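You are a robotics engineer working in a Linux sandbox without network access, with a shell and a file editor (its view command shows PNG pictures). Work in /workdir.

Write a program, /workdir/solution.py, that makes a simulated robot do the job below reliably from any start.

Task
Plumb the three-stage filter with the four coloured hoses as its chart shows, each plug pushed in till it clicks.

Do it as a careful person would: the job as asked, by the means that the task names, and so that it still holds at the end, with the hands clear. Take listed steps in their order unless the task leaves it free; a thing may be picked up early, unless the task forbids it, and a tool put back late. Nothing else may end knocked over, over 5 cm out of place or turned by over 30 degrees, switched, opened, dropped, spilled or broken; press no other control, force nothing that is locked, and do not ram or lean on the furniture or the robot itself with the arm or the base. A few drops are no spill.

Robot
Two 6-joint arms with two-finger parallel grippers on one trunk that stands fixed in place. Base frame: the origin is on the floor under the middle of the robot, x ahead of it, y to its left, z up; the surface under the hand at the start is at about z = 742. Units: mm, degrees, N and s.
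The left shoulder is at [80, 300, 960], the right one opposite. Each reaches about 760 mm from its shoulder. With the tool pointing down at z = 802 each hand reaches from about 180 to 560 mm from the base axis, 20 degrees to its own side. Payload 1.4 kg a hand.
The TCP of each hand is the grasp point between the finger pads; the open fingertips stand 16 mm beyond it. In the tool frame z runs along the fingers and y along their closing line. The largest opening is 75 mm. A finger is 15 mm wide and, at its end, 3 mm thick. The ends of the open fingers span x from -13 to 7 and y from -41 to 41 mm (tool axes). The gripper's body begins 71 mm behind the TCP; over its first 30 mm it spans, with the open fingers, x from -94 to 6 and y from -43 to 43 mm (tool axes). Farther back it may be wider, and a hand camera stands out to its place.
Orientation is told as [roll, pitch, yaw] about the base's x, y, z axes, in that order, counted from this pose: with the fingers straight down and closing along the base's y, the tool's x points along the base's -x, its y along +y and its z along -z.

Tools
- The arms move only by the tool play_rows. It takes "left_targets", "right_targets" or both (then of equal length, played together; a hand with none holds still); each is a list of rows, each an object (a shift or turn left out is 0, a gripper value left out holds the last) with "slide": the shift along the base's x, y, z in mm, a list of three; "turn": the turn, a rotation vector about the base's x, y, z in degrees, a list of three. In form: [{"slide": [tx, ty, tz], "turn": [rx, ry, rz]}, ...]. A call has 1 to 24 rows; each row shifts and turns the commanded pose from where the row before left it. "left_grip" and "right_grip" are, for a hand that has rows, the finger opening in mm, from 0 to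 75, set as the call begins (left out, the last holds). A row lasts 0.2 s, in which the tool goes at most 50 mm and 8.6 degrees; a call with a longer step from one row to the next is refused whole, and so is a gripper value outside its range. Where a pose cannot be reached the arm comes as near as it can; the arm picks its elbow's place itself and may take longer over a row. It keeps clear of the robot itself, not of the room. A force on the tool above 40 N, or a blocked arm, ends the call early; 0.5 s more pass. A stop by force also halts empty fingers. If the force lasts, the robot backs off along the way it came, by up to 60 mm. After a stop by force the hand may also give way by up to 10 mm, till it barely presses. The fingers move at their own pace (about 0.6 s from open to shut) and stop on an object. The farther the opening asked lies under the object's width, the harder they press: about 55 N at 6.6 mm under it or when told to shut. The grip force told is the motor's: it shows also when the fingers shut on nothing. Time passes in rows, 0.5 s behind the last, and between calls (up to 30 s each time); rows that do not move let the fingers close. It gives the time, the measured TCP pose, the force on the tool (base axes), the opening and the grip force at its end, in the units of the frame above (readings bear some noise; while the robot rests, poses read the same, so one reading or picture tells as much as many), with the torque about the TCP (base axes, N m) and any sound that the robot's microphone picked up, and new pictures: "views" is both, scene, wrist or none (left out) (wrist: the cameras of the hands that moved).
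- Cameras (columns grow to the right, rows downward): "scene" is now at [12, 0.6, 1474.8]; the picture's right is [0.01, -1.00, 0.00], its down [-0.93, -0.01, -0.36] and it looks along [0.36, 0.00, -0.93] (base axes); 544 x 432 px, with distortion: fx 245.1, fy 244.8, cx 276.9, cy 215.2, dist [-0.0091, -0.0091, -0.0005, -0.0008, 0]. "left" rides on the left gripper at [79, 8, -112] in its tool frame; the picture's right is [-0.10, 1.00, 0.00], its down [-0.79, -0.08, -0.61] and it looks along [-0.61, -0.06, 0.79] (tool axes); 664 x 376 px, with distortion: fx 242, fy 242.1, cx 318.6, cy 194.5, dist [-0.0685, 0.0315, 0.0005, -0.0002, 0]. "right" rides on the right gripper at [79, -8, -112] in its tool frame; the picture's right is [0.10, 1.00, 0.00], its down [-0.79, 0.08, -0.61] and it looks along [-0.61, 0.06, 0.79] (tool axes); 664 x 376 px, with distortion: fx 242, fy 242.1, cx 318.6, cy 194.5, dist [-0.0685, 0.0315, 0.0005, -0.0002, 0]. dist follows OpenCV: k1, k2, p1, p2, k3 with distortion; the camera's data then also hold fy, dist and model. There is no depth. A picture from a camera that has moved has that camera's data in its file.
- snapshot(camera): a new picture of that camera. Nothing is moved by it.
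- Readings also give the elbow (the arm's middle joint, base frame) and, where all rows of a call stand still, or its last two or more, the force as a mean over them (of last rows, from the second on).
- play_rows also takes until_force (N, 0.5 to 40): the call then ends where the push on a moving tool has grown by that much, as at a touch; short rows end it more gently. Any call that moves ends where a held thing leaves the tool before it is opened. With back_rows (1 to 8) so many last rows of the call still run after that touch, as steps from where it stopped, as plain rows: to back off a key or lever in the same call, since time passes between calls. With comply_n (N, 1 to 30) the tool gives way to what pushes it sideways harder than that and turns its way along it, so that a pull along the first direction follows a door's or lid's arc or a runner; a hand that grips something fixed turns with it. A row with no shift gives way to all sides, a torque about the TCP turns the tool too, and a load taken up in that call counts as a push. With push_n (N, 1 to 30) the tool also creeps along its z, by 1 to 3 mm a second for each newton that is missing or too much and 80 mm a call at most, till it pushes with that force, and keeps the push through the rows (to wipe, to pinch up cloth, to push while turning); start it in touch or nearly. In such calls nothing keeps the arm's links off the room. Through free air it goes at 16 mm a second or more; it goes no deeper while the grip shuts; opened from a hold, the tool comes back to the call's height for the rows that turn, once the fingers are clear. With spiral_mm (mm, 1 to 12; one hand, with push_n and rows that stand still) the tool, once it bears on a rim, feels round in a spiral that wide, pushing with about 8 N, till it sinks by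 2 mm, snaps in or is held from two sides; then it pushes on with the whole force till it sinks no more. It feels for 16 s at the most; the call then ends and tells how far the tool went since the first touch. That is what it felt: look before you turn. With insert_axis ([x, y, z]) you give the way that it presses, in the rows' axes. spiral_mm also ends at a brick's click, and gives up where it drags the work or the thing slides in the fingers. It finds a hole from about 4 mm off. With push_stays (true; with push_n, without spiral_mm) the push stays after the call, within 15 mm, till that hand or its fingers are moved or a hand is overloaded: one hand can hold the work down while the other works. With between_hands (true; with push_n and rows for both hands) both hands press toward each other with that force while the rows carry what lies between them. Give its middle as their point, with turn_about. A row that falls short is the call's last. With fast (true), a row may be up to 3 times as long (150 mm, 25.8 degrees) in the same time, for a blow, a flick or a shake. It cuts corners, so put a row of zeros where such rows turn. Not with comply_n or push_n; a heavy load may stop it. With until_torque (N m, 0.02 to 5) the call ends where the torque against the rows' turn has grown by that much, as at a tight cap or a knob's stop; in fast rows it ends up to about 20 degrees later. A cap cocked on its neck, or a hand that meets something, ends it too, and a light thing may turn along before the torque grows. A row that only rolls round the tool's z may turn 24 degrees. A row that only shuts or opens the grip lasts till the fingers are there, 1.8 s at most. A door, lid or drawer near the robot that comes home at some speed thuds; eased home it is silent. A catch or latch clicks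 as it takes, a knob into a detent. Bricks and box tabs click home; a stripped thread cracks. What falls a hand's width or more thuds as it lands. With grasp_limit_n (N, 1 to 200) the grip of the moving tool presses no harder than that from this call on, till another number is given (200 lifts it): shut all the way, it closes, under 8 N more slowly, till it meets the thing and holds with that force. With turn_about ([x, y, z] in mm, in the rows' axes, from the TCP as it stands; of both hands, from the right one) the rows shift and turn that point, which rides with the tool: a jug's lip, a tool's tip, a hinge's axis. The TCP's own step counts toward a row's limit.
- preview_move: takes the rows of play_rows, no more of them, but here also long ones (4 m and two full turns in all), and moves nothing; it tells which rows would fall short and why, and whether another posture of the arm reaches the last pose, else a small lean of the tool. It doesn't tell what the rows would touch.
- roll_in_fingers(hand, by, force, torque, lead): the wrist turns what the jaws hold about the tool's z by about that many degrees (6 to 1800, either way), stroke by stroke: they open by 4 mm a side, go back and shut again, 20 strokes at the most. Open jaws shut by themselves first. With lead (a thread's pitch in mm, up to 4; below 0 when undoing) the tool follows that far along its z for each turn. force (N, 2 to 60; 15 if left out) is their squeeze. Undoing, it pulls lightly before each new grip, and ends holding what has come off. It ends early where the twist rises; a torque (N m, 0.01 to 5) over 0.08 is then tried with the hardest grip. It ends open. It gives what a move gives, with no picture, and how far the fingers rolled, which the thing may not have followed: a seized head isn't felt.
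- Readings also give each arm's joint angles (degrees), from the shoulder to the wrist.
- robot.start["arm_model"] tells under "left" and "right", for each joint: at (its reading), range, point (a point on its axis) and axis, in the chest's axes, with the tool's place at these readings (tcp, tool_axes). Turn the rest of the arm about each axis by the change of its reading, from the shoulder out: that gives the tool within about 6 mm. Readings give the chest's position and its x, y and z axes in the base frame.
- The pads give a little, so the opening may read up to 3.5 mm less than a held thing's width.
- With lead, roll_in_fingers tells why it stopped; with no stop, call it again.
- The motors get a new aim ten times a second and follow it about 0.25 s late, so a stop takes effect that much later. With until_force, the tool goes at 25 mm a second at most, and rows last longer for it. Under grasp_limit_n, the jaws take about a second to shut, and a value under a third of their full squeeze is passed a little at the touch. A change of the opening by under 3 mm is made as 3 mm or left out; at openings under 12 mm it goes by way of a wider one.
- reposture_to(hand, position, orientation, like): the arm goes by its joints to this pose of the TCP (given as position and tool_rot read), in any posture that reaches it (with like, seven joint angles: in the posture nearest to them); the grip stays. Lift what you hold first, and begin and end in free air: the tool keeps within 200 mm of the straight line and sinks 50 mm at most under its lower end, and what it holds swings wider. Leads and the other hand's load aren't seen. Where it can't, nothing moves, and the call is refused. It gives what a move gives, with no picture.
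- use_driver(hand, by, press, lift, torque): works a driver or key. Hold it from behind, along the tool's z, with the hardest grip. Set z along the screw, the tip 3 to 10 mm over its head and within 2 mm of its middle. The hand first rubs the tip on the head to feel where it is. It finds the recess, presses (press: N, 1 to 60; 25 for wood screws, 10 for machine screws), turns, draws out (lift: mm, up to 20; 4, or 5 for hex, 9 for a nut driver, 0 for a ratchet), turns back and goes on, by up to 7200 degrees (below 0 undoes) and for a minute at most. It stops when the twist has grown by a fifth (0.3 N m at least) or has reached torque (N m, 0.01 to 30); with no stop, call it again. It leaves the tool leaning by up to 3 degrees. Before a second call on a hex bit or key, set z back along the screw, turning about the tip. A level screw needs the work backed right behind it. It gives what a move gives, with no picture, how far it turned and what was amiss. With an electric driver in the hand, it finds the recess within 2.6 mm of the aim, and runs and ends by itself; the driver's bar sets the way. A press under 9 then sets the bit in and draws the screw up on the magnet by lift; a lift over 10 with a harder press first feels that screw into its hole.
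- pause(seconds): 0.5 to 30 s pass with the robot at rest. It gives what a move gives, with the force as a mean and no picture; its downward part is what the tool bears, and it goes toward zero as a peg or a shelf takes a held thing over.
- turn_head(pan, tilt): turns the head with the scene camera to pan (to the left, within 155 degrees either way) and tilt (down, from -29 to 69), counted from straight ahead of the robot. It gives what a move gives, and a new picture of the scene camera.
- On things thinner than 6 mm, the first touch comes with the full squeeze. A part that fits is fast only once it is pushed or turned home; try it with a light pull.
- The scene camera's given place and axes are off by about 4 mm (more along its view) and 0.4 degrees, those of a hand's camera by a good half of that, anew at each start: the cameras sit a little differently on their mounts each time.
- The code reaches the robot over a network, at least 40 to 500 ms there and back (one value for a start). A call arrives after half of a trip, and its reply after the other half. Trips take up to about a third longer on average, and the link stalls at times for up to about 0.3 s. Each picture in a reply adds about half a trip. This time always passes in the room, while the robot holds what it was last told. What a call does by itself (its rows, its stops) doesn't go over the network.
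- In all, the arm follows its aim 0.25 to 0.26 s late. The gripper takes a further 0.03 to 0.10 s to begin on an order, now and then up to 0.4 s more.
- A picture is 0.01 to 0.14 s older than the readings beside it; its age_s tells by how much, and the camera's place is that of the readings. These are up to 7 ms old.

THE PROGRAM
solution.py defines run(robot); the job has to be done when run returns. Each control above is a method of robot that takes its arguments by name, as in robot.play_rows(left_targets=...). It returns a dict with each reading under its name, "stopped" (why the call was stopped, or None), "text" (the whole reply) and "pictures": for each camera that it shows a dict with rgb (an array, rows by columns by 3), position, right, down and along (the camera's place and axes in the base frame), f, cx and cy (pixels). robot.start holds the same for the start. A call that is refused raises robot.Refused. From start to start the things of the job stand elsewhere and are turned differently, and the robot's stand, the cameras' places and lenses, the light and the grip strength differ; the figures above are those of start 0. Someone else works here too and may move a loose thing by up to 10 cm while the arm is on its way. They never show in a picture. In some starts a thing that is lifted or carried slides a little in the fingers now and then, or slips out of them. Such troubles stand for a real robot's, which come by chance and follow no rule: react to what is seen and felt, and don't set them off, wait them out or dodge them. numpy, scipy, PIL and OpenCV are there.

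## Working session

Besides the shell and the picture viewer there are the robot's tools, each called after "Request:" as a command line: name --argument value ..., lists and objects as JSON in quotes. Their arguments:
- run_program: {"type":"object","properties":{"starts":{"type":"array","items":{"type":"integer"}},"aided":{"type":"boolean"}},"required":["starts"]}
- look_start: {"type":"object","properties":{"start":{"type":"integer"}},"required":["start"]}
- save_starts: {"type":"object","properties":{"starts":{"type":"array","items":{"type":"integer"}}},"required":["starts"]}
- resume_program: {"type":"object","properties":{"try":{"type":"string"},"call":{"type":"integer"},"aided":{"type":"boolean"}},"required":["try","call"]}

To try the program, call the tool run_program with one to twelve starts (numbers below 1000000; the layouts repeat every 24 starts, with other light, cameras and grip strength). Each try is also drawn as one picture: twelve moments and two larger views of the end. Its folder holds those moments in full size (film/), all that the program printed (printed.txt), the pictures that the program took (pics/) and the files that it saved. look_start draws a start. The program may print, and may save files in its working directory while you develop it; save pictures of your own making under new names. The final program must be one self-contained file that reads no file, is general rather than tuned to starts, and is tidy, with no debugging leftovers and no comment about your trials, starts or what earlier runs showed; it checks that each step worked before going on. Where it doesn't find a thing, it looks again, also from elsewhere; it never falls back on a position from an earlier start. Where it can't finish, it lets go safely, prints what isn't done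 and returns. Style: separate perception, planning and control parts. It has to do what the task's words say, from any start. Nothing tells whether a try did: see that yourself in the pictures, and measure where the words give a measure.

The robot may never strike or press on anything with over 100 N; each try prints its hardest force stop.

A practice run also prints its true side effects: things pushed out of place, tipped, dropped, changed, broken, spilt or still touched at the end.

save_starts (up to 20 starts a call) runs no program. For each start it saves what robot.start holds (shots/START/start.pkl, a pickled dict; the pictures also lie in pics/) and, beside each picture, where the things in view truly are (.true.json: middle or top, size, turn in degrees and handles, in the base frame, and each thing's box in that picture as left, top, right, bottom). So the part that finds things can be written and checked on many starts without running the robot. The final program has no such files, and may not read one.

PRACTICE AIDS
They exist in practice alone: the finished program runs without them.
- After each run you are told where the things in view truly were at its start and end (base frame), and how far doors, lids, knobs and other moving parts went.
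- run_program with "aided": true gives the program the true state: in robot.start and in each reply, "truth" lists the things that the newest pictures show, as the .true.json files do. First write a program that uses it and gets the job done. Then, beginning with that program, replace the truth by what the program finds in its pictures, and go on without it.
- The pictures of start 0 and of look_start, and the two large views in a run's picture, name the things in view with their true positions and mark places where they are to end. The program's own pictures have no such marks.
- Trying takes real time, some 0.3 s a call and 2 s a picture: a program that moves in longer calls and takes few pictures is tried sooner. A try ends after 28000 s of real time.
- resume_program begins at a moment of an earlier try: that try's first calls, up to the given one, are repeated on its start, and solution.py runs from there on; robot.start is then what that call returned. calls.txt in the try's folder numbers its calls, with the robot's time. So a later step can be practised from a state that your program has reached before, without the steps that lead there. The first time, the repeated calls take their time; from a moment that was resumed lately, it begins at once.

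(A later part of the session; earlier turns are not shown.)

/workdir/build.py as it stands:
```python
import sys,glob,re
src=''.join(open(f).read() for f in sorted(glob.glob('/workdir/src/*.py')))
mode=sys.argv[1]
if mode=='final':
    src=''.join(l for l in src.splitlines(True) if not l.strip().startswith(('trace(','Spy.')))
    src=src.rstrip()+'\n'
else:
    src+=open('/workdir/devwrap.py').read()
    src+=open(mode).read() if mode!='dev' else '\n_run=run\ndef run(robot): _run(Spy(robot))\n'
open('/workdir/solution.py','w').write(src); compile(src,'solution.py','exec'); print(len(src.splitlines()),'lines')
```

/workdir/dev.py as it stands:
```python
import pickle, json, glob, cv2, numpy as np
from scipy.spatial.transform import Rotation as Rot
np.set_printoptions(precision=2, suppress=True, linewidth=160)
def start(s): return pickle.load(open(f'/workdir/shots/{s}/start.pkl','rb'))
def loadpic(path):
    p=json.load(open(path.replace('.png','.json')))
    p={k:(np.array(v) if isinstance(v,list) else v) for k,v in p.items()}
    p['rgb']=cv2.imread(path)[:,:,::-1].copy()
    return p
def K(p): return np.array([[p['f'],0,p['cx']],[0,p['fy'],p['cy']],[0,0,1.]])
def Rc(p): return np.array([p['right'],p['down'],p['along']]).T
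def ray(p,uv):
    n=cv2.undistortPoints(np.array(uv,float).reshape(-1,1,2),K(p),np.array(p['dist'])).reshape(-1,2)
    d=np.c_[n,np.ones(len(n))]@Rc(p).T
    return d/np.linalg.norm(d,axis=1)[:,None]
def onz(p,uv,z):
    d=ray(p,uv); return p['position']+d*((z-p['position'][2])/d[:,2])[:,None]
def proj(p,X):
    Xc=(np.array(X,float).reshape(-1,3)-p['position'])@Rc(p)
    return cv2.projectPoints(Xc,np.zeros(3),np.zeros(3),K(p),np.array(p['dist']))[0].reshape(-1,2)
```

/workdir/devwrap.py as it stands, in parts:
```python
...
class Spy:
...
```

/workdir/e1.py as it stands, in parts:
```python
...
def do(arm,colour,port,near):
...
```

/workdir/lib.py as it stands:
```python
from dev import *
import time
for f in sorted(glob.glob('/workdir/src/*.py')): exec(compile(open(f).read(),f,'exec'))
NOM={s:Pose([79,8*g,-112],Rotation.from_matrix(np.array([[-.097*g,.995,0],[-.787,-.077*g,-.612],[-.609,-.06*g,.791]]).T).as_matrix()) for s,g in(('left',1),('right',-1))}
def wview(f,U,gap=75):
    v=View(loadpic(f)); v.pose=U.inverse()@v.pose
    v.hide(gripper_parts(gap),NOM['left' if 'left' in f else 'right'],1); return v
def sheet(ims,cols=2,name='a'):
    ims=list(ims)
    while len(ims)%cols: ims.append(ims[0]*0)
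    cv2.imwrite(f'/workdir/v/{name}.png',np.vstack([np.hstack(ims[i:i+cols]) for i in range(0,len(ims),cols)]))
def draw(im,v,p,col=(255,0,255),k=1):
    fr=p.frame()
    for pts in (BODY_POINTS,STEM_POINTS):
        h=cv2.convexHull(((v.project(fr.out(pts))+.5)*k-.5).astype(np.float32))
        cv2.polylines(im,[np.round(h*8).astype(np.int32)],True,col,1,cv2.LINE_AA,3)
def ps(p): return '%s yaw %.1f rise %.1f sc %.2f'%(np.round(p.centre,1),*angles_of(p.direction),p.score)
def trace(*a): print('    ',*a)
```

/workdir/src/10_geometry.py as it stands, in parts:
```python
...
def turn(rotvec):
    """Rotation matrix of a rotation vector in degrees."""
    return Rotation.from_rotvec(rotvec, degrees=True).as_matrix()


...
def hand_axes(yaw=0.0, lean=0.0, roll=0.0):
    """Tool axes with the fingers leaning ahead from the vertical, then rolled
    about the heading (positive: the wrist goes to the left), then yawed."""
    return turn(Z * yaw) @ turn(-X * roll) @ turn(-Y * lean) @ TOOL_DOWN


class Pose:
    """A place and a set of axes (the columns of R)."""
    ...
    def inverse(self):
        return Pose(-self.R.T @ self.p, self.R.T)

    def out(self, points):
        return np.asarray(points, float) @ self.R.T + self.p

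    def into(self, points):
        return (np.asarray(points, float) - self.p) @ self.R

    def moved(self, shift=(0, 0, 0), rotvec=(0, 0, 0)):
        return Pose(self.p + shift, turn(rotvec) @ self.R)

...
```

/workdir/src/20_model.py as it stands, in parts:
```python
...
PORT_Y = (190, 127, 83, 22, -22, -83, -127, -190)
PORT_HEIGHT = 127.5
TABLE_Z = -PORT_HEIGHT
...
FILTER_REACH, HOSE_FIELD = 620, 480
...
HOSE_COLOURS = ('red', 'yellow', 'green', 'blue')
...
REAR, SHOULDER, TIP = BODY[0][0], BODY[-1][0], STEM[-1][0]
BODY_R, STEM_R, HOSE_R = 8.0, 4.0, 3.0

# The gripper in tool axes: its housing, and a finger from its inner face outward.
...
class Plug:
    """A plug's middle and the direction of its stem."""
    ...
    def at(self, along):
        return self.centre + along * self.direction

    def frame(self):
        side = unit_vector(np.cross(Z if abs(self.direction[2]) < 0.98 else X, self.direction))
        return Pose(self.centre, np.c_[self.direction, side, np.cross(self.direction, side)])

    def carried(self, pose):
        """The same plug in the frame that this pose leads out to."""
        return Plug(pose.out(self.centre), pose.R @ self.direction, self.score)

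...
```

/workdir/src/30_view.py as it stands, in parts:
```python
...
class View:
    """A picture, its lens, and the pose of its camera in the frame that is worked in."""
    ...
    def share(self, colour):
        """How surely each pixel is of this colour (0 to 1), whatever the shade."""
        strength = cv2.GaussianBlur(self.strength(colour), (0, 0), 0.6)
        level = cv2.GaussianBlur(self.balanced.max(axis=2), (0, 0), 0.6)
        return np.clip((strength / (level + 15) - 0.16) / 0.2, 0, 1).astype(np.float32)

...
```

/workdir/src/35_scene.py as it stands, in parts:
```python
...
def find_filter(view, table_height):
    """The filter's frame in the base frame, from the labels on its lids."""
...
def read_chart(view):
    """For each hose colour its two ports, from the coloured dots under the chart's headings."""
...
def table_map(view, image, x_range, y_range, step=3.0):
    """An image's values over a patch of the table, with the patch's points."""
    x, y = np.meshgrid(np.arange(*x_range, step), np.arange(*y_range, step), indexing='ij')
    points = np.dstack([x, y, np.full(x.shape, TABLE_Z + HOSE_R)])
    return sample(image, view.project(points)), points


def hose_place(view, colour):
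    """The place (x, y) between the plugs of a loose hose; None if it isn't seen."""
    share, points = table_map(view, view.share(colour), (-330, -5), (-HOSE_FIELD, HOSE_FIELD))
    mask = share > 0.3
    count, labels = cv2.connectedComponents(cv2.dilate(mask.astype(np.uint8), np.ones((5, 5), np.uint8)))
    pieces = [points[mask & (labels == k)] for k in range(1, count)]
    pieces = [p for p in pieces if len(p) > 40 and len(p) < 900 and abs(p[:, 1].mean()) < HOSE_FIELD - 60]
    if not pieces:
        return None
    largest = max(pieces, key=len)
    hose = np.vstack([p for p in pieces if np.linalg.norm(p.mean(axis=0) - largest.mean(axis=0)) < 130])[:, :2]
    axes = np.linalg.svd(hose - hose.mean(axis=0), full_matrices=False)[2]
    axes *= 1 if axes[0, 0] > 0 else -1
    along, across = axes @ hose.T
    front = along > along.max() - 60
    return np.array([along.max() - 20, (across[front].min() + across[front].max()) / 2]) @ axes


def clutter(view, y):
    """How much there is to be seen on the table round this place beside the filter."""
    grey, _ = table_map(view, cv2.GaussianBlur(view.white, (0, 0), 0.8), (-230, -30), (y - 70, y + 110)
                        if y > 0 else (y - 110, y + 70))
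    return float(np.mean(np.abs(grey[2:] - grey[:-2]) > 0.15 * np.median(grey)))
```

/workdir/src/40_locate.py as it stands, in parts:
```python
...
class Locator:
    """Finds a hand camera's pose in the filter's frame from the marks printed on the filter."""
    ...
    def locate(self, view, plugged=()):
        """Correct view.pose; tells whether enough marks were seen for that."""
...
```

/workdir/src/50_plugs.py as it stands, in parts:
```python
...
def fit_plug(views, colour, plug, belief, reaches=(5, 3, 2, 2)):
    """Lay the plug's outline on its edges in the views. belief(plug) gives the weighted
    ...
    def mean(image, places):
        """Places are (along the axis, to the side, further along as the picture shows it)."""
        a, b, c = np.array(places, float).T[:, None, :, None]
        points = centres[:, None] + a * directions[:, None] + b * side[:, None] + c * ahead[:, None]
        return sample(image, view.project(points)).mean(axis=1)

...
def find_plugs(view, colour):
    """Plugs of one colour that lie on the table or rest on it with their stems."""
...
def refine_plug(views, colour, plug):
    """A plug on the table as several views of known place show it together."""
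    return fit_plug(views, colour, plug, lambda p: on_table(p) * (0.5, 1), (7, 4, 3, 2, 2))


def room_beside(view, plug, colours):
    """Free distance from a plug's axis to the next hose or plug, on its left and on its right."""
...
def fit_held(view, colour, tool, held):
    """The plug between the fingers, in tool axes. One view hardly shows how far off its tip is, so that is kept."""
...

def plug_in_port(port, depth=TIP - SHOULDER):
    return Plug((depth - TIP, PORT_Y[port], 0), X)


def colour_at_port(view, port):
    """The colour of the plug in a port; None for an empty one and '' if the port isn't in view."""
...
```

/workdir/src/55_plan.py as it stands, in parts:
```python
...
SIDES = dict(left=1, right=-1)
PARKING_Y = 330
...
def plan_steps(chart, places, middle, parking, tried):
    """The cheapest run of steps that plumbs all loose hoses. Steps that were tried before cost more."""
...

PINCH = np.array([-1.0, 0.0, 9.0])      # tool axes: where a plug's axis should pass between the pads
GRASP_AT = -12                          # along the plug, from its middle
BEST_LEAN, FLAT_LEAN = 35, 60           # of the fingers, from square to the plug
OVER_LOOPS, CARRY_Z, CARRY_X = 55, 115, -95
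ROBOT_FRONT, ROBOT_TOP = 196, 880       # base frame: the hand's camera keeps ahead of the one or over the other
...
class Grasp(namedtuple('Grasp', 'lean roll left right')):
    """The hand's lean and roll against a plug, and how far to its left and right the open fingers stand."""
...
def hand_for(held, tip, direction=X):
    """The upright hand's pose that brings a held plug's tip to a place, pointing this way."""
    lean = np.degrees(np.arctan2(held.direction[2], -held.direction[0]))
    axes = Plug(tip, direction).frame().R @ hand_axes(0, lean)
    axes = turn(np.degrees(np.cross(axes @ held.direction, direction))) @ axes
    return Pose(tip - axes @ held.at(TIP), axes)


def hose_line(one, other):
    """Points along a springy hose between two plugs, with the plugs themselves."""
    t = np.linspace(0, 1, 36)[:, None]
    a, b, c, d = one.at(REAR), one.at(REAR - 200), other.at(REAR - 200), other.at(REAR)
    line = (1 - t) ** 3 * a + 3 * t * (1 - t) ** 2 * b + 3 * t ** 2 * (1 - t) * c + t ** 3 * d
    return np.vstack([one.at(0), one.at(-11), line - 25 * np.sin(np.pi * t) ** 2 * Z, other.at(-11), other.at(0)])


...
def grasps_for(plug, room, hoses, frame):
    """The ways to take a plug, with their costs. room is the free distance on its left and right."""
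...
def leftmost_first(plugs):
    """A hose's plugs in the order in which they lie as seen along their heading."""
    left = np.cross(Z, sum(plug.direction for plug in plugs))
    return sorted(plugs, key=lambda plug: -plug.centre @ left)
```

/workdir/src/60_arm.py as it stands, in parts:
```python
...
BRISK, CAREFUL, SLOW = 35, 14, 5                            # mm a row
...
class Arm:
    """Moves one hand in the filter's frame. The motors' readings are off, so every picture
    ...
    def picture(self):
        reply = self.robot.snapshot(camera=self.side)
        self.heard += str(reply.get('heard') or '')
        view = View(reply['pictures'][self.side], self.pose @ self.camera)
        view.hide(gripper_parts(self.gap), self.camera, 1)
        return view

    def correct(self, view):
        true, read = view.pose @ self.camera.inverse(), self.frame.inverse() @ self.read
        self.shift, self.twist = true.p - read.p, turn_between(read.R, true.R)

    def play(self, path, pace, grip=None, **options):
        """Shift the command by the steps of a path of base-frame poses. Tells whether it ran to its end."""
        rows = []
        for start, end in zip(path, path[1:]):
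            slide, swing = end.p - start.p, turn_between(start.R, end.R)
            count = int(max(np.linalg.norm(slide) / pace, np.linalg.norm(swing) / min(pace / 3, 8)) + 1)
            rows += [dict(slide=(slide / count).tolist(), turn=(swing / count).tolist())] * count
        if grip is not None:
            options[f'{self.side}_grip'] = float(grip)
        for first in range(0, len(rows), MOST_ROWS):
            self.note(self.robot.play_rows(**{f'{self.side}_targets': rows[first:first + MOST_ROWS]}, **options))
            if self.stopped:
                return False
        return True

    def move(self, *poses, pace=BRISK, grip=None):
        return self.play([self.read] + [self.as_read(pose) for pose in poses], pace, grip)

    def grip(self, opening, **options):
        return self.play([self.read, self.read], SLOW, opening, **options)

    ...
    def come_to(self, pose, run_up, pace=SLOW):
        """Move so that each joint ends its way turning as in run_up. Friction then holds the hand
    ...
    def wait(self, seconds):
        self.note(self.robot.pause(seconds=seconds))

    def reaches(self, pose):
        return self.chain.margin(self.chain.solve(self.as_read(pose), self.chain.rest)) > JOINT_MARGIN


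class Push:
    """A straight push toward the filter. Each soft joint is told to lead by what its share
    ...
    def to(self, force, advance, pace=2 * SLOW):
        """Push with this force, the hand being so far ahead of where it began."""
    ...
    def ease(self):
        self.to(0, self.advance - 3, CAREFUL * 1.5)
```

View /workdir/v/a.png

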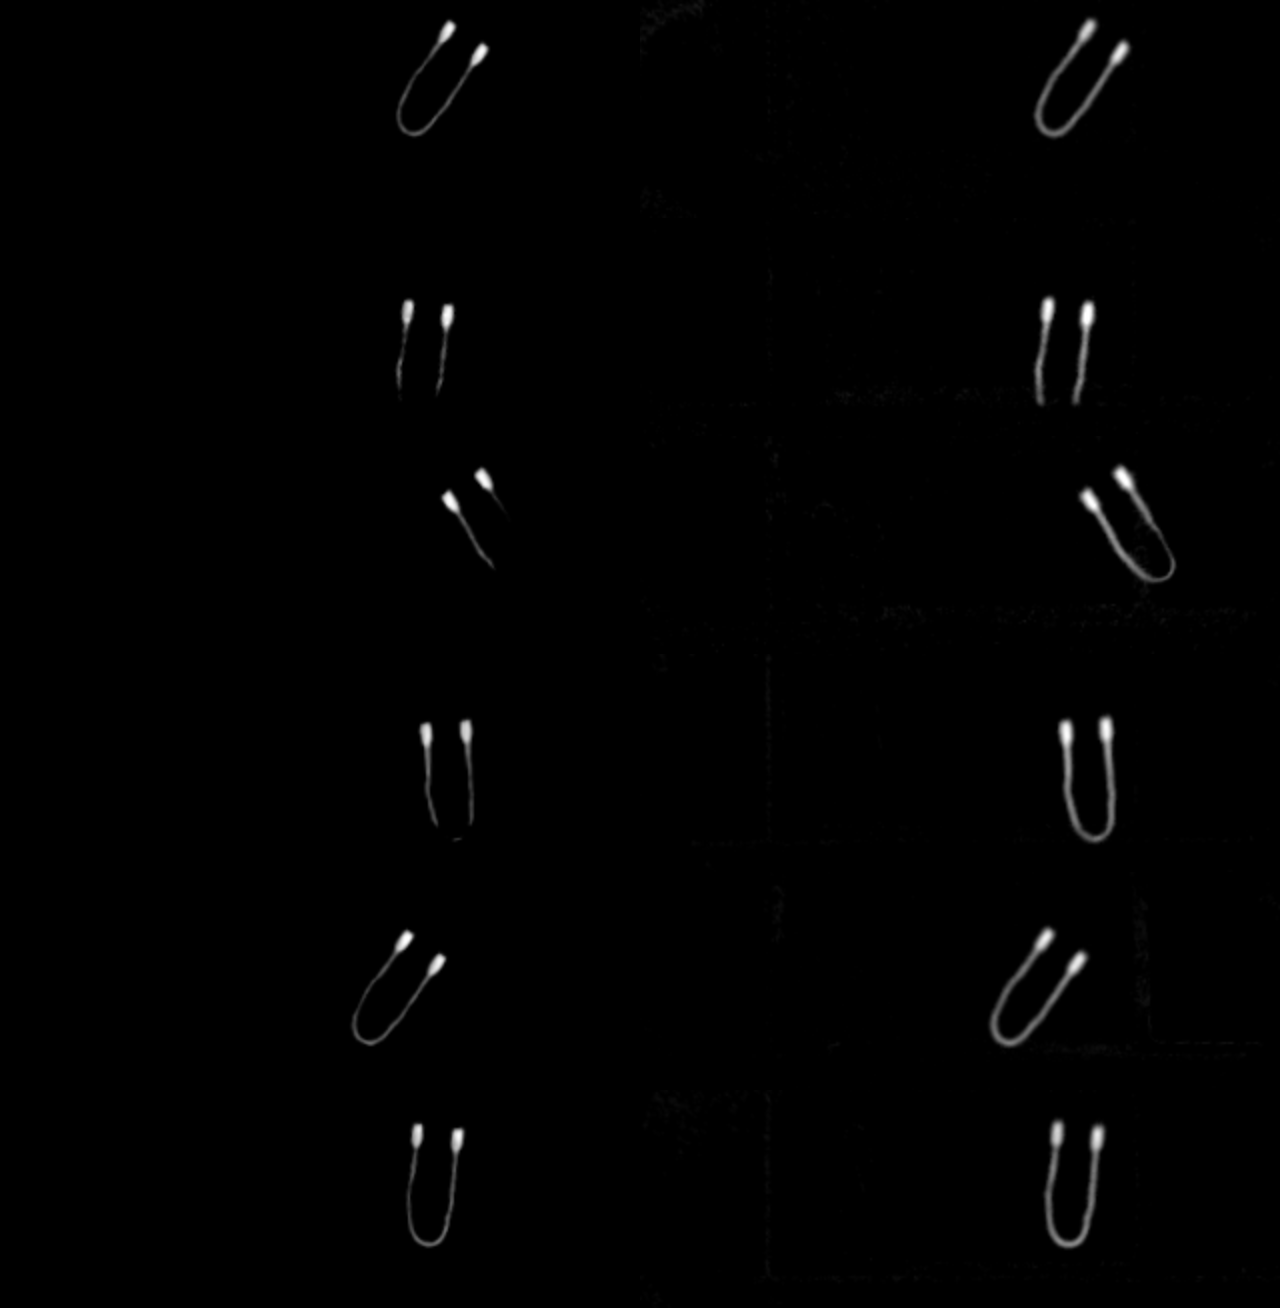

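```bash
cd /workdir; python - <<'E'
s=open('src/35_scene.py').read()
a=s.index('def hose_place'); b=s.index('def clutter')
s=s[:a]+'''def plug_places(view, colour):
    """Where (x, y) the plugs of a colour lie on the table: the two thickest spots of that colour."""
    patch = (-330, -5), (-HOSE_FIELD, HOSE_FIELD)
    strength, points = table_map(view, view.strength(colour), *patch)
    blobs = cv2.GaussianBlur(strength, (0, 0), 1.7) - cv2.GaussianBlur(strength, (0, 0), 6)
    peaks = (blobs >= cv2.dilate(blobs, np.ones((9, 9), np.uint8))) & (blobs > 6)
    peaks &= table_map(view, view.share(colour), *patch)[0] > 0.35
    found = sorted(zip(blobs[peaks], points[peaks][:, :2].tolist()), reverse=True)[:2]
    return [np.array(place) for height, place in found if height > 0.65 * found[0][0]]


'''+s[b:]
s=s.replace('HOSE_FIELD','HOSE_FIELD')
open('src/35_scene.py','w').write(s)
E
cat > t15.py <<'E'
from lib import *
for s in range(20):
    st=start(s); v=View(st['pictures']['scene']); U=find_filter(v,742); v.pose=U.inverse()@v.pose
    T=[t for t in json.load(open(f'shots/{s}/pics/000_scene.true.json'))['things'] if 'hose plug' in t['name']]
    P={c:plug_places(v,c) for c in HOSE_COLOURS}
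    print(s,round(U.p[1]),[(c[0],len(P[c]),np.round(np.mean(P[c],0)-np.mean([U.into(t['centre'])[:2] for t in T if c in t['name']],0)).tolist()) for c in HOSE_COLOURS])
E
python t15.py
```

```text
0 110 [('r', 2, [1.0, 2.0]), ('y', 2, [3.0, 1.0]), ('g', 2, [2.0, 6.0]), ('b', 2, [-3.0, 5.0])]
1 -92 [('r', 2, [-4.0, -6.0]), ('y', 2, [-1.0, -2.0]), ('g', 2, [-5.0, -4.0]), ('b', 2, [-3.0, -2.0])]
2 10 [('r', 2, [3.0, 1.0]), ('y', 2, [1.0, 4.0]), ('g', 2, [-0.0, 2.0]), ('b', 2, [-1.0, 1.0])]
3 59 [('r', 2, [-1.0, -3.0]), ('y', 2, [-2.0, -2.0]), ('g', 2, [-1.0, -2.0]), ('b', 2, [0.0, -1.0])]
4 9 [('r', 2, [4.0, 2.0]), ('y', 2, [4.0, 1.0]), ('g', 2, [2.0, -5.0]), ('b', 2, [5.0, 2.0])]
5 61 [('r', 2, [10.0, 2.0]), ('y', 2, [6.0, 4.0]), ('g', 1, [5.0, -6.0]), ('b', 2, [5.0, 4.0])]
6 16 [('r', 2, [-1.0, 8.0]), ('y', 2, [1.0, 7.0]), ('g', 2, [-1.0, 5.0]), ('b', 2, [-0.0, 8.0])]
7 -38 [('r', 2, [-2.0, 5.0]), ('y', 2, [-2.0, 3.0]), ('g', 2, [-3.0, 4.0]), ('b', 2, [0.0, 5.0])]
8 9 [('r', 2, [-1.0, 2.0]), ('y', 2, [-3.0, 0.0]), ('g', 2, [-2.0, 1.0]), ('b', 2, [-1.0, -1.0])]
9 55 [('r', 2, [-0.0, -6.0]), ('y', 2, [-0.0, -8.0]), ('g', 2, [2.0, -5.0]), ('b', 2, [-0.0, -3.0])]
10 14 [('r', 2, [2.0, 5.0]), ('y', 2, [1.0, 5.0]), ('g', 2, [0.0, 1.0]), ('b', 2, [1.0, 5.0])]
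11 16 [('r', 2, [-8.0, 10.0]), ('y', 2, [-7.0, 7.0]), ('g', 2, [-6.0, 10.0]), ('b', 2, [-7.0, 10.0])]
12 110 [('r', 2, [-3.0, 1.0]), ('y', 2, [-2.0, 5.0]), ('g', 2, [-3.0, 5.0]), ('b', 2, [-3.0, 5.0])]
13 19 [('r', 2, [-4.0, 9.0]), ('y', 2, [-6.0, 12.0]), ('g', 2, [-2.0, 11.0]), ('b', 2, [-4.0, 12.0])]
14 13 [('r', 2, [-8.0, 2.0]), ('y', 2, [-11.0, 7.0]), ('g', 2, [-6.0, 5.0]), ('b', 2, [-7.0, 3.0])]
15 -35 [('r', 2, [1.0, 6.0]), ('y', 2, [0.0, 7.0]), ('g', 2, [3.0, 5.0]), ('b', 2, [1.0, 6.0])]
16 17 [('r', 2, [2.0, 8.0]), ('y', 2, [0.0, 7.0]), ('g', 2, [1.0, 7.0]), ('b', 2, [1.0, 9.0])]
17 116 [('r', 2, [-2.0, 8.0]), ('y', 2, [-2.0, 10.0]), ('g', 2, [-3.0, 6.0]), ('b', 2, [-3.0, 8.0])]
18 17 [('r', 2, [-8.0, 9.0]), ('y', 2, [-12.0, 11.0]), ('g', 2, [-9.0, 7.0]), ('b', 2, [-9.0, 8.0])]
19 -83 [('r', 2, [1.0, 2.0]), ('y', 2, [1.0, 11.0]), ('g', 2, [4.0, 4.0]), ('b', 2, [2.0, 11.0])]
```

```bash
cd /workdir; python - <<'E'
def sub(f,a,b):
    s=open(f).read(); assert a in s,(f,a); open(f,'w').write(s.replace(a,b))
sub('src/55_plan.py','BEST_LEAN, FLAT_LEAN = 35, 60 ','BEST_LEAN, FLAT_LEAN = 35, 55 ')
sub('src/55_plan.py','OVER_LOOPS, CARRY_Z, CARRY_X = 55, 115, -95','OVER_LOOPS, CARRY_Z, CARRY_X = 55, 115, -72')
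sub('src/60_arm.py','''    def play(self, path''','''    def centre_camera(self, aside):
        """Take in that the middle between the fingers is seen so far along the tool's y."""
        self.shift = self.shift + aside * self.pose.R[:, 1]
        self.camera = self.camera.moved(-aside * Y)

    def play(self, path''')
E
cat > src/70_hand.py <<'E'


# ---------------------------------------------------------------- control: what a hand does

HOVER = 30
HOLD_GAP = (12.0, 17.5)
ENTERED, STAYS_IN = 2.4, 6.0            # how deep a plug is in its port, mm
VIEWPOINTS = ((0, 0, 0, 18), (45, 0, 0, 12), (10, 80, -18, 18), (10, -80, 18, 18))   # back, aside, yaw, lean
SEARCH = ((0, 0), (0, 1.8), (0, -1.8), (1.8, 0), (-1.8, 0))                          # round a port, y and z


class Setback(Exception):
    """A step went wrong in a way that a new look and another try may mend."""


class Hand:
    """An arm with its camera and the plug that it holds (in tool axes)."""

    def __init__(self, robot, side, locator, plugged):
        self.arm, self.sign = Arm(robot, side), SIDES[side]
        self.locator, self.plugged = locator, plugged
        self.colour = self.held = None
        self.resting = False

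    def look(self):
        view = self.arm.picture()
        if self.locator.locate(view, self.plugged):
            self.arm.correct(view)
        trace('look', view.located, len(view.marks), self.arm.shift, self.arm.twist)
        return view

    def go(self, *poses, **options):
        self.resting = False
        if not self.arm.move(*poses, **options):
            raise Setback('the hand met something')

    def overhead(self):
        """The pose straight over the hand from which it can travel."""
        pose = self.arm.pose
        return pose.moved(Z * max(0.0, OVER_LOOPS - pose.p[2]))

    def own_side(self, y):
        """The nearest y at which the hand works with ease."""
        middle = self.arm.frame.p[1]
        return self.sign * max(self.sign * (y + middle), -85) - middle

    def rest(self):
        """Go out of the other hand's way and out of the head's view."""
        if not self.resting:
            rest = Pose((260, 520 * self.sign, 980), hand_axes(40 * self.sign, 25))
            self.resting = self.arm.move(self.overhead(), self.arm.frame.inverse() @ rest)

    def survey(self, colour, place, count):
        """Look down on a place, from elsewhere too, till so many plugs of a colour are seen."""
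        best = None, []
        for back, aside, yaw, lean in VIEWPOINTS:
            x = max(min(place[0] - 30, -150) - back, 225 - self.arm.frame.p[0])
            pose = Pose((x, self.own_side(place[1] + aside), OVER_LOOPS), hand_axes(yaw, lean))
            self.go(self.overhead(), pose, grip=75)
            view = self.look()
            plugs = find_plugs(view, colour)[:count] if view.located else []
            trace('survey', *[p.carried(self.arm.frame) for p in plugs])
            if len(plugs) > len(best[1]):
                best = view, plugs
            if len(plugs) == count:
                break
        return best

    def find_again(self, colour, plug, survey):
        """The plug as it is seen from just over it."""
        view = self.look()
        found = find_plugs(view, colour) + [fit_plug([view], colour, plug, on_table, (9, 6, 3, 2, 2))]
        trace('hover', *[p.carried(self.arm.frame) for p in found])
        found = [p for p in found if p.score > 0.45 and np.linalg.norm(p.centre - plug.centre) < 14
                 and p.direction @ plug.direction > 0.88]
        if not found:
            raise Setback('the plug is no longer where it was seen')
        if view.located:
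            both = refine_plug([survey, view], colour, found[0])
            trace('both', both.carried(self.arm.frame))
            if both.score > 0.65:
                return both
        return found[0]

    def pick(self, colour, plug, grasp, survey):
        arm = self.arm
        pose, raised = grasp.pose(plug)
        self.go(self.overhead(), pose.moved(Z * (OVER_LOOPS - pose.p[2])), grip=grasp.opening)
        self.go(pose.moved(Z * (HOVER + 25)), pace=2 * CAREFUL)
        run_up = arm.run_up(pose, -Z, 20)
        for _ in range(3):
            arm.come_to(pose.moved(Z * HOVER), run_up, CAREFUL)
            plug = self.find_again(colour, plug, survey)
            pose, raised = grasp.pose(plug)
            trace('off', arm.pose.p - pose.p, raised)
            if np.linalg.norm(arm.pose.p - pose.p - Z * HOVER) < 6:
                break
        low = pose.moved(-Z * min(raised, 2.5))
        arm.come_to(low, run_up)
        short = arm.pose.p[2] - low.p[2]
        trace('down', arm.pose.p - pose.p, short)
        if arm.stopped or short > 9:
            raise Setback('a finger came down on something')
        arm.move(arm.pose.moved(Z * (max(short, 0) + 2.5)), pace=SLOW)
        seen = plug.carried(arm.pose.inverse())
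        arm.grip(0)
        self.colour, self.held = colour, Plug(seen.centre * (1, 0, 1), seen.direction * (1, 0, 1))
        self.check_hold()
        self.go(arm.pose.moved(Z * 45), pace=CAREFUL)
        self.see_held()

    def check_hold(self):
        if not HOLD_GAP[0] < self.arm.gap < HOLD_GAP[1]:
            raise Setback(f'the fingers hold no plug (opening {self.arm.gap:.0f} mm)')

    def see_held(self):
        """Renew how the plug sits in the fingers; gives the place of its tip."""
        self.check_hold()
        view = self.look()
        held = find_held(view, self.colour, self.arm.pose, self.held)
        if held.score < 0.35:
            raise Setback('the plug is not seen in the fingers')
        aside = float(np.clip(held.at(GRASP_AT)[1], -3, 3))
        self.arm.centre_camera(aside)
        self.held = Plug(held.centre - aside * Y, held.direction, held.score)
        trace('held', self.held.at(TIP), self.held.direction * 100, aside, self.held.carried(self.arm.frame @ self.arm.pose), 'tip', self.tip())
        return self.tip()

    def tip(self):
        return self.arm.pose.out(self.held.at(TIP))

    def carry(self, y, z):
        """Lift the plug to a height, turn it toward the filter and take it sideways."""
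        start = self.own_side(self.tip()[1])
        self.go(*[hand_for(self.held, np.array([CARRY_X, place, z])) for place in (start, y)], pace=1.5 * CAREFUL)
        self.check_hold()

    def set_down(self, y):
        pose = hand_for(self.held, np.array([CARRY_X, y, TABLE_Z + BODY_R + 4]))
        self.go(pose.moved(Z * 60), pace=CAREFUL)
        self.look()
        self.go(pose, pace=CAREFUL)
        self.let_go()

    def let_go(self):
        self.arm.grip(max(32, self.arm.gap))
        self.held = None
        self.arm.move(self.arm.pose.moved((-6, 0, 40)), pace=CAREFUL)

    def line_up(self, tip, run_up, within):
        """Bring the held plug's tip to a place, the plug square to the filter."""
        arm = self.arm
        for _ in range(3):
            axes = hand_for(self.held, tip).R
            for _ in range(4):
                arm.come_to(Pose(tip - axes @ self.held.at(TIP), axes), run_up)
                if arm.stopped or np.linalg.norm((self.tip() - tip)[1:]) < within:
                    break
            off = self.see_held() - tip
            if np.linalg.norm(off[1:]) < 1.3 * within and abs(off[0]) < 4:
                break

    def touch_face(self, spot, run_up):
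        """Touch the filter's face with the tip, which tells how far the plug stands out of the fingers."""
        self.line_up(spot - 6 * X, run_up, 2.0)
        push = Push(self.arm)
        push.to(3.5, 10, 3)
        tip = self.see_held()
        sight = self.held.at(TIP) - self.arm.camera.p
        slide = -sight * np.clip(tip[0], -10, 10) / (self.arm.pose.R @ sight)[0]
        self.held = Plug(self.held.centre + slide, self.held.direction)
        trace('touch', tip, slide)
        push.to(0, push.advance - 10, CAREFUL)

    def insert(self, port):
        """Put the held plug into a port, push it home and let go. Tells whether it clicked."""
        mouth = np.array([0.0, PORT_Y[port], 0.0])
        self.go(hand_for(self.held, mouth + (-30, 0, 8)), pace=CAREFUL)
        self.see_held()
        run_up = self.arm.run_up(hand_for(self.held, mouth), X, 12)
        self.touch_face(mouth + 11 * Z, run_up)
        for aside, up in SEARCH:
            self.line_up(mouth + (-4, aside, up), run_up, 0.7)
            self.arm.heard = ''
            push = Push(self.arm)
            push.to(2, 7, 2)
            push.to(11, 10)
            if self.see_held()[0] > ENTERED or self.clicked():
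                self.press(push)
                depth = self.see_held()[0]
                if depth > STAYS_IN or self.clicked():
                    push.ease()
                    self.let_go()
                    return self.clicked()
            push.to(0, push.advance - 12, CAREFUL)
        raise Setback('the plug did not go into its port')

    def clicked(self):
        return 'snap' in self.arm.heard or 'click' in self.arm.heard

    def press(self, push):
        """Raise the push step by step till the plug clicks."""
        for part, seconds in ((0.7, 1), (0.85, 1.5), (1, 2), (1, 2), (1, 3)):
            if self.clicked() or not push.to(part * push.most, push.advance):
                break
            if not self.clicked():
                self.arm.wait(seconds)
            trace('press', push.force, push.advance, self.arm.heard)

    def press_home(self, port):
        """Take a plug that sits in its port with flatter fingers, which can push harder, and push it home."""
        arm = self.arm
        pose, _ = Grasp(FLAT_LEAN, 0, 15, 15).pose(plug_in_port(port, 10))
        self.go(pose.moved((-8, 0, 55)), pace=2 * CAREFUL, grip=30)
        run_up = arm.run_up(pose, -Z, 20)
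        arm.come_to(pose.moved(Z * 25), run_up, CAREFUL)
        self.look()
        arm.come_to(pose, run_up)
        arm.grip(0)
        arm.heard = ''
        if HOLD_GAP[0] < arm.gap < HOLD_GAP[1]:
            push = Push(arm)
            self.press(push)
            push.ease()
        self.let_go()
        return self.clicked()

    def recover(self):
        """After a setback: lay down what is held, and open the fingers."""
        if self.held is not None and self.arm.gap > 3 and self.arm.pose.p[2] > TABLE_Z + 35:
            y = self.tip()[1]
            self.arm.move(hand_for(self.held, np.array([CARRY_X, y, self.tip()[2]])), pace=CAREFUL)
            try:
                self.set_down(y)
            except Setback:
                self.let_go()
        elif self.arm.gap < 20:
            self.let_go()
        self.held = None
E
cat > src/80_job.py <<'E'


# ---------------------------------------------------------------- the job

TABLE_HEIGHT = 742
HEAD_TURNS = ((0, 60), (14, 64), (-14, 64), (0, 68))
MOST_STEPS = 40


class Job:
    def __init__(self, robot):
        self.robot = robot
        self.plugged = {}               # port: whether its plug has clicked
        locator = Locator()
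        self.hands = {side: Hand(robot, side, locator, self.plugged) for side in SIDES}
        self.frame = self.chart = None
        self.parking, self.tried, self.setbacks = [], Counter(), Counter()
        self.random = np.random.default_rng(0)

    def overviews(self):
        """Pictures from the head with the arms out of the way: first as it stands, then turned."""
        for hand in self.hands.values():
            hand.rest()
        yield View(self.robot.snapshot(camera='scene')['pictures']['scene'])
        for pan, tilt in HEAD_TURNS:
            yield View(self.robot.turn_head(pan=pan, tilt=tilt)['pictures']['scene'])

    def study(self):
        """Find the filter, read its chart and see where a hose can be laid aside."""
        for hand in self.hands.values():
            hand.arm.frame = Pose((0, 0, TABLE_HEIGHT + PORT_HEIGHT), np.eye(3))
        for view in self.overviews():
            self.frame = self.frame or find_filter(view, TABLE_HEIGHT)
            self.chart = self.chart or read_chart(view)
            if self.frame and self.chart:
                view.pose = self.frame.inverse() @ view.pose
                self.parking = [min((PARKING_Y, -PARKING_Y), key=lambda y: clutter(view, y))]
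                for hand in self.hands.values():
                    hand.arm.frame = self.frame
                trace('study', self.frame.p, self.chart, self.parking)
                return True
        return False

    def take(self, side):
        """This hand, with the other one out of its way."""
        for other, hand in self.hands.items():
            if other != side:
                hand.rest()
        return self.hands[side]

    def working_side(self, y):
        return 'left' if y + self.frame.p[1] > 0 else 'right'

    def places_of(self, colours):
        """Where (x, y) the loose plugs of these colours lie."""
        places = {}
        for view in self.overviews():
            view.pose = self.frame.inverse() @ view.pose
            seen = {colour: plug_places(view, colour) for colour in colours}
            places.update({colour: np.mean(found, axis=0) for colour, found in seen.items() if found})
            if len(places) == len(colours):
                break
        for colour, y in itertools.product(colours, (200, 0, -200)):
            if colour not in places:
                _, plugs = self.take(self.working_side(y)).survey(colour, (-120, y), 1)
                if plugs:
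                    places[colour] = plugs[0].centre[:2]
        if len(places) < len(colours):
            raise Setback('a hose is not to be seen')
        trace('places', {c: np.round(p).tolist() for c, p in places.items()})
        return places

    def hoses_in_air(self, colour, plug):
        """Points along the hoses that hang from the filter; this plug is the loose end of its hose."""
        lines = [np.zeros((0, 3))]
        for other, ports in self.chart.items():
            ends = [plug_in_port(port) for port in ports if port in self.plugged]
            if ends and other == colour:
                ends.append(plug)
            if len(ends) == 2:
                lines.append(hose_line(*ends))
        return np.vstack(lines)

    def choose_grasp(self, first, colour, view, plugs, goals):
        """The best hand, plug and grasp with which the tip can then be taken to the goals."""
        options = []
        for plug in plugs:
            room = room_beside(view, plug, HOSE_COLOURS)
            trace('room', room)
            for cost, grasp in grasps_for(plug, room, self.hoses_in_air(colour, plug), self.frame):
                cost += self.random.random() * min(self.setbacks[colour], 4)
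                options += [(cost + 1.5 * (side != first), side, plug, grasp) for side in SIDES]
        for cost, side, plug, grasp in sorted(options, key=lambda option: option[0]):
            pose, _ = grasp.pose(plug)
            held = plug.carried(pose.inverse())
            poses = [pose, pose.moved(Z * (OVER_LOOPS - pose.p[2]))] + [hand_for(held, goal) for goal in goals]
            if all(self.hands[side].arm.reaches(p) for p in poses):
                trace('grasp', cost, side, plug, grasp)
                return side, plug, grasp
        return None

    def fetch(self, side, colour, view, plugs, goals):
        """Pick one of these plugs up. Gives the hand and the plug, or None where no grasp will do."""
        choice = self.choose_grasp(side, colour, view, plugs, goals)
        if choice is None:
            return None
        chosen, plug, grasp = choice
        hand = self.take(chosen)
        if chosen != side:
            hand.survey(colour, plug.centre, 1)
        hand.pick(colour, plug, grasp, view)
        return hand, plug

    def survey(self, side, colour, place, count):
        view, plugs = self.take(side).survey(colour, place, count)
        if not plugs:
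            raise Setback(f'no {colour} plug is seen')
        return view, leftmost_first(plugs)

    def shift(self, side, colour, view, plugs, spot):
        """Lay a hose down at a spot, its plugs toward the filter."""
        fetched = self.fetch(side, colour, view, plugs, [np.array([CARRY_X, spot, CARRY_Z])])
        if fetched is None:
            raise Setback(f'the {colour} hose lies where it cannot be grasped')
        hand, plug = fetched
        y = spot + (0 if len(plugs) == 1 else 38 if plug is plugs[0] else -38)
        hand.carry(y, CARRY_Z)
        hand.set_down(y)

    def plug_in(self, hand, port):
        self.plugged[port] = hand.insert(port)
        trace('INSERTED', port, self.plugged[port])
        if not self.plugged[port]:
            self.plugged[port] = hand.press_home(port)
            trace('PRESSED', port, self.plugged[port])

    def begin_hose(self, step, place):
        """Shift a hose, or put its first plug in so that the second trails on the free side."""
        view, plugs = self.survey(step.side, step.colour, place, 2)
        if step.spot is not None:
            return self.shift(step.side, step.colour, view, plugs, step.spot)
        port = min(self.chart[step.colour], key=lambda p: step.free * PORT_Y[p])
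        over = PORT_Y[port] + 30 * step.free
        goals = [np.array([CARRY_X, over, CARRY_Z]), np.array([0, PORT_Y[port], 0])]
        fetched = self.fetch(step.side, step.colour, view, [plugs[-1 if step.free > 0 else 0]], goals)
        if fetched is None:
            return self.shift(step.side, step.colour, view, plugs, place[1])
        hand, _ = fetched
        hand.carry(over, CARRY_Z)
        hand.go(hand_for(hand.held, np.array([CARRY_X, over, 8])), pace=CAREFUL)
        self.plug_in(hand, port)

    def finish_hose(self, colour):
        """Put in the second plug of a hose."""
        port, first = sorted(self.chart[colour], key=lambda p: p in self.plugged)
        free = np.sign(PORT_Y[port] - PORT_Y[first])
        place = (-110, PORT_Y[first] + 100 * free)
        if self.setbacks[colour]:
            place = self.places_of([colour])[colour]
        side = next((side for side, hand in self.hands.items() if not hand.resting), self.working_side(place[1]))
        view, plugs = self.survey(side, colour, place, 1)
        fetched = self.fetch(side, colour, view, plugs, [np.array([0, PORT_Y[port], 0])])
        if fetched is None:
            raise Setback(f'the second {colour} plug lies where it cannot be grasped')
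        hand, _ = fetched
        hand.carry(PORT_Y[port] + 15 * free, 8)
        self.plug_in(hand, port)

    def inspect(self):
        """Look at all ports, and strike those off that turn out to be empty."""
        for y in (105, -105):
            hand = self.take(self.working_side(y))
            hand.go(hand.overhead(), Pose((-130, y, OVER_LOOPS), hand_axes(0, 25)), grip=75)
            view = hand.look()
            for port in list(self.plugged):
                trace('port', port, colour_at_port(view, port))
                if view.located and PORT_Y[port] * y > 0 and colour_at_port(view, port) is None:
                    del self.plugged[port]

    def filled(self, colour):
        return sum(port in self.plugged for port in self.chart[colour])

    def work(self):
        for _ in range(MOST_STEPS):
            colour = next((c for c in self.chart if self.filled(c) == 1), None)
            loose = [c for c in self.chart if self.filled(c) == 0]
            try:
                if colour:
                    Spy.colour = colour
                    self.finish_hose(colour)
                elif loose:
                    places = self.places_of(loose)
                    step = plan_steps(self.chart, {c: float(p[1]) for c, p in places.items()},
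                                      self.frame.p[1], self.parking, self.tried)[0]
                    colour = step.colour
                    Spy.colour = colour
                    self.tried[step] += 1
                    self.begin_hose(step, places[colour])
                else:
                    self.inspect()
                    if len(self.plugged) == len(PORT_Y):
                        return
                self.setbacks[colour] = 0
            except Setback as setback:
                print(f'Trying again: {setback}.')
                self.setbacks[colour] += 1
                for hand in self.hands.values():
                    hand.recover()

    def report(self):
        for colour, ports in self.chart.items():
            for port in ports:
                if not self.plugged.get(port):
                    state = 'has not clicked' if port in self.plugged else 'is not in'
                    print(f'Not done: the {colour} plug for port {port + 1} from the left {state}.')


def run(robot):
    job = Job(robot)
    if not job.study():
        print('Not done: the filter or its chart was not found.')
        return
    job.work()
    for hand in job.hands.values():
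        hand.rest()
    job.report()
E
python - <<'E'
def sub(f,a,b):
    s=open(f).read(); assert a in s,(f,a); open(f,'w').write(s.replace(a,b))
sub('/workdir/src/50_plugs.py','''def plug_in_port''','''def find_held(view, colour, tool, held):
    """Like fit_held, but it also finds a plug that has slid or tipped between the fingers."""
    best = fit_held(view, colour, tool, held)
    if best.score < 0.6:
        up = np.cross(held.direction, Y)
        for along, lift, tilt in ((0, 4, 0), (0, -4, 0), (0, 0, 14), (0, 0, -14), (7, 0, 0), (-7, 0, 0),
                                  (0, 0, 28), (0, 0, -28)):
            direction = turn(Y * tilt) @ held.direction
            guess = Plug(held.at(GRASP_AT + along) + lift * up - GRASP_AT * direction, direction)
            other = fit_held(view, colour, tool, guess)
            if other.score > best.score + 0.1:
                best = other
    return best


def plug_in_port''')
sub('/workdir/src/55_plan.py','''PINCH = np.array([-1.0, 0.0, 9.0])      # tool axes: where a plug's axis should pass between the pads
GRASP_AT = -12                          # along the plug, from its middle
''','''PINCH = np.array([-1.0, 0.0, 9.0])      # tool axes: where a plug's axis should pass between the pads
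''')
sub('/workdir/src/20_model.py','''BODY_R, STEM_R, HOSE_R = 8.0, 4.0, 3.0
''','''BODY_R, HOSE_R = 8.0, 3.0
GRASP_AT = -12
''')
E
grep -n STEM_R src/*; python build.py dev; git add -A >/dev/null; git commit -qm "first full job"
```

```text
1586 lines
bash: git: command not found
bash: git: command not found
```

Request:
run_program --starts '[4]' --aided true

```text
start 4: the program ran to its end; ended at 735 s after 440 calls; force stops 0; side effects: none; picture: runs/011_start4/film.png
truly, at the start (base frame, mm): red hose middle [316.0, -59.0, 746.0]; red hose plug middle [410.0, -22.0, 749.0], turned 95.0 degrees; red hose plug middle [414.0, -82.0, 749.0], turned 95.0 degrees; yellow hose middle [248.0, 174.0, 746.0]; yellow hose plug middle [343.0, 210.0, 749.0], turned 93.0 degrees; yellow hose plug middle [346.0, 150.0, 749.0], turned 93.0 degrees; green hose middle [312.0, -261.0, 746.0]; green hose plug middle [375.0, -182.0, 749.0], turned 124.0 degrees; green hose plug middle [409.0, -232.0, 749.0], turned 124.0 degrees; blue hose middle [261.0, 37.0, 746.0]; blue hose plug middle [352.0, 80.0, 749.0], turned 98.0 degrees; blue hose plug middle [360.0, 21.0, 749.0], turned 98.0 degrees; scaled disc middle [365.0, -375.0, 750.0], turned -90.0 degrees; knurled nut middle [425.0, -505.0, 890.0], turned -90.0 degrees; spray guard middle [425.0, -505.0, 872.0], turned -90.0 degrees; black disc middle [425.0, -505.0, 868.0], turned -90.0 degrees
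truly, at the end (base frame, mm): red hose middle [370.0, 167.0, 857.0]; red hose plug middle [464.0, 200.0, 869.0], turned 88.0 degrees; red hose plug middle [466.0, 137.0, 869.0], turned 90.0 degrees; yellow hose middle [370.0, 62.0, 860.0]; yellow hose plug middle [466.0, 93.0, 870.0], turned 90.0 degrees; yellow hose plug middle [466.0, 32.0, 869.0], turned 90.0 degrees; green hose middle [370.0, -43.0, 858.0]; green hose plug middle [466.0, -12.0, 870.0], turned 90.0 degrees; green hose plug middle [466.0, -73.0, 869.0], turned 90.0 degrees; blue hose middle [370.0, -148.0, 857.0]; blue hose plug middle [466.0, -117.0, 869.0], turned 90.0 degrees; blue hose plug middle [466.0, -180.0, 869.0], turned 91.0 degrees; knurled nut middle [425.0, -505.0, 890.0], turned -90.0 degrees; spray guard middle [425.0, -505.0, 872.0], turned -90.0 degrees; black disc middle [425.0, -505.0, 868.0], turned -90.0 degrees; scrap tray middle [335.0, -650.0, 756.0], turned -90.0 degrees
 gap 32.5 0.0   
421 698.3 l 3 [436.1, 199.5, 925.1] [0.1, -34.6, 0.1] F [-0.4, 0.6, -1.6] gap 32.5 0.3   
    INSERTED 0 False
422 699.7 l 3 [440.6, 196.7, 934.8] [-0.4, -56.5, 0.9] F [4.7, -0.8, 0.2] gap 29.6 0.1   
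423 701.3 l 4 [446.0, 196.2, 905.5] [-0.2, -57.6, 0.1] F [0.7, -0.3, 3.9] gap 29.6 0.0   
424 None snapshot left [([462.0, 200.0, 869.0], 88.0, 92), ([466.0, 137.0, 869.0], 90.0, 90)] 
    look True 8 [ 7.   2.2 -8.5] [ 0.4  1.7 -1.5]
425 704.2 l 8 [446.5, 199.0, 881.9] [-0.6, -56.4, 1.0] F [-0.1, -0.7, 0.5] gap 29.6 0.0   
426 705.4 l 1 [446.8, 198.1, 882.2] [-1.2, -56.5, 0.9] F [-1.4, -0.5, 1.6] gap 14.8 53.9   
427 709.2 l 15 [449.9, 199.6, 885.1] [-0.8, -57.6, 1.1] F [-13.5, -1.0, -0.3] gap 14.8 54.0   
428 711.0 pause  [([462.0, 200.0, 869.0], 88.0, 92), ([466.0, 137.0, 869.0], 90.0, 90)] 
    press 17.01 2.78 
429 712.4 l 3 [450.8, 200.2, 885.2] [-1.1, -57.5, 1.3] F [-26.6, 1.1, -1.5] gap 14.8 54.0   
430 714.8 pause  [([462.0, 200.0, 869.0], 88.0, 92), ([466.0, 137.0, 869.0], 90.0, 90)] 
    press 20.66 4.02 
431 716.7 l 3 [448.9, 198.1, 882.7] [-1.3, -56.4, 1.0] F [0.1, -0.1, -2.3] gap 14.8 54.0 stopped in row 3 (left hand): the arm was blocked; the commanded pose is now the measured one  
432 717.7 l 1 [448.8, 198.0, 882.9] [-1.4, -56.5, 1.1] F [2.0, -2.1, -0.6] gap 14.8 54.1   
433 718.9 l 1 [449.3, 197.5, 883.3] [-1.6, -56.8, 1.2] F [1.4, 0.1, -0.3] gap 31.9 0.0   
434 720.3 l 3 [443.1, 201.2, 922.3] [-1.5, -57.3, 1.4] F [0.2, -0.4, -1.6] gap 31.9 0.1   
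    PRESSED 0 False
435 722.1 l 5 [346.5, 115.7, 935.9] [0.1, -27.2, 0.5] F [-2.4, 2.6, -2.2] gap 74.5 0.1   
436 None snapshot left [([464.0, 200.0, 869.0], 88.0, 92), ([466.0, 137.0, 869.0], 90.0, 90)] 
    look True 11 [ 4.   9.2 -5.3] [ 1.   1.1 -0.7]
    port 6 blue
    port 7 blue
    port 5 green
    port 4 green
    port 3 
    port 2 yellow
    port 1 red
    port 0 
437 726.5 l 13 [257.2, 507.4, 983.8] [-1.6, -25.3, 41.2] F [-2.7, -3.7, -3.2] gap 74.5 0.0   
438 730.5 r 14 [359.4, -97.2, 924.6] [2.1, -24.7, -2.0] F [-3.8, -4.0, -2.0] gap 75.1 0.0   
439 None snapshot right [([464.0, 200.0, 869.0], 88.0, 92), ([466.0, 137.0, 869.0], 90.0, 90)] 
    look True 10 [-3.  -1.5  3.7] [-1.1 -0.7 -1.2]
    port 6 blue
    port 7 
    port 5 green
    port 4 
    port 3 yellow
    port 2 yellow
    port 1 red
    port 0 red
440 735.0 r 14 [264.5, -516.5, 977.6] [-0.1, -24.3, -38.4] F [-2.1, 3.3, -3.2] gap 75.1 0.2   
Not done: the red plug for port 1 from the left has not clicked.
```

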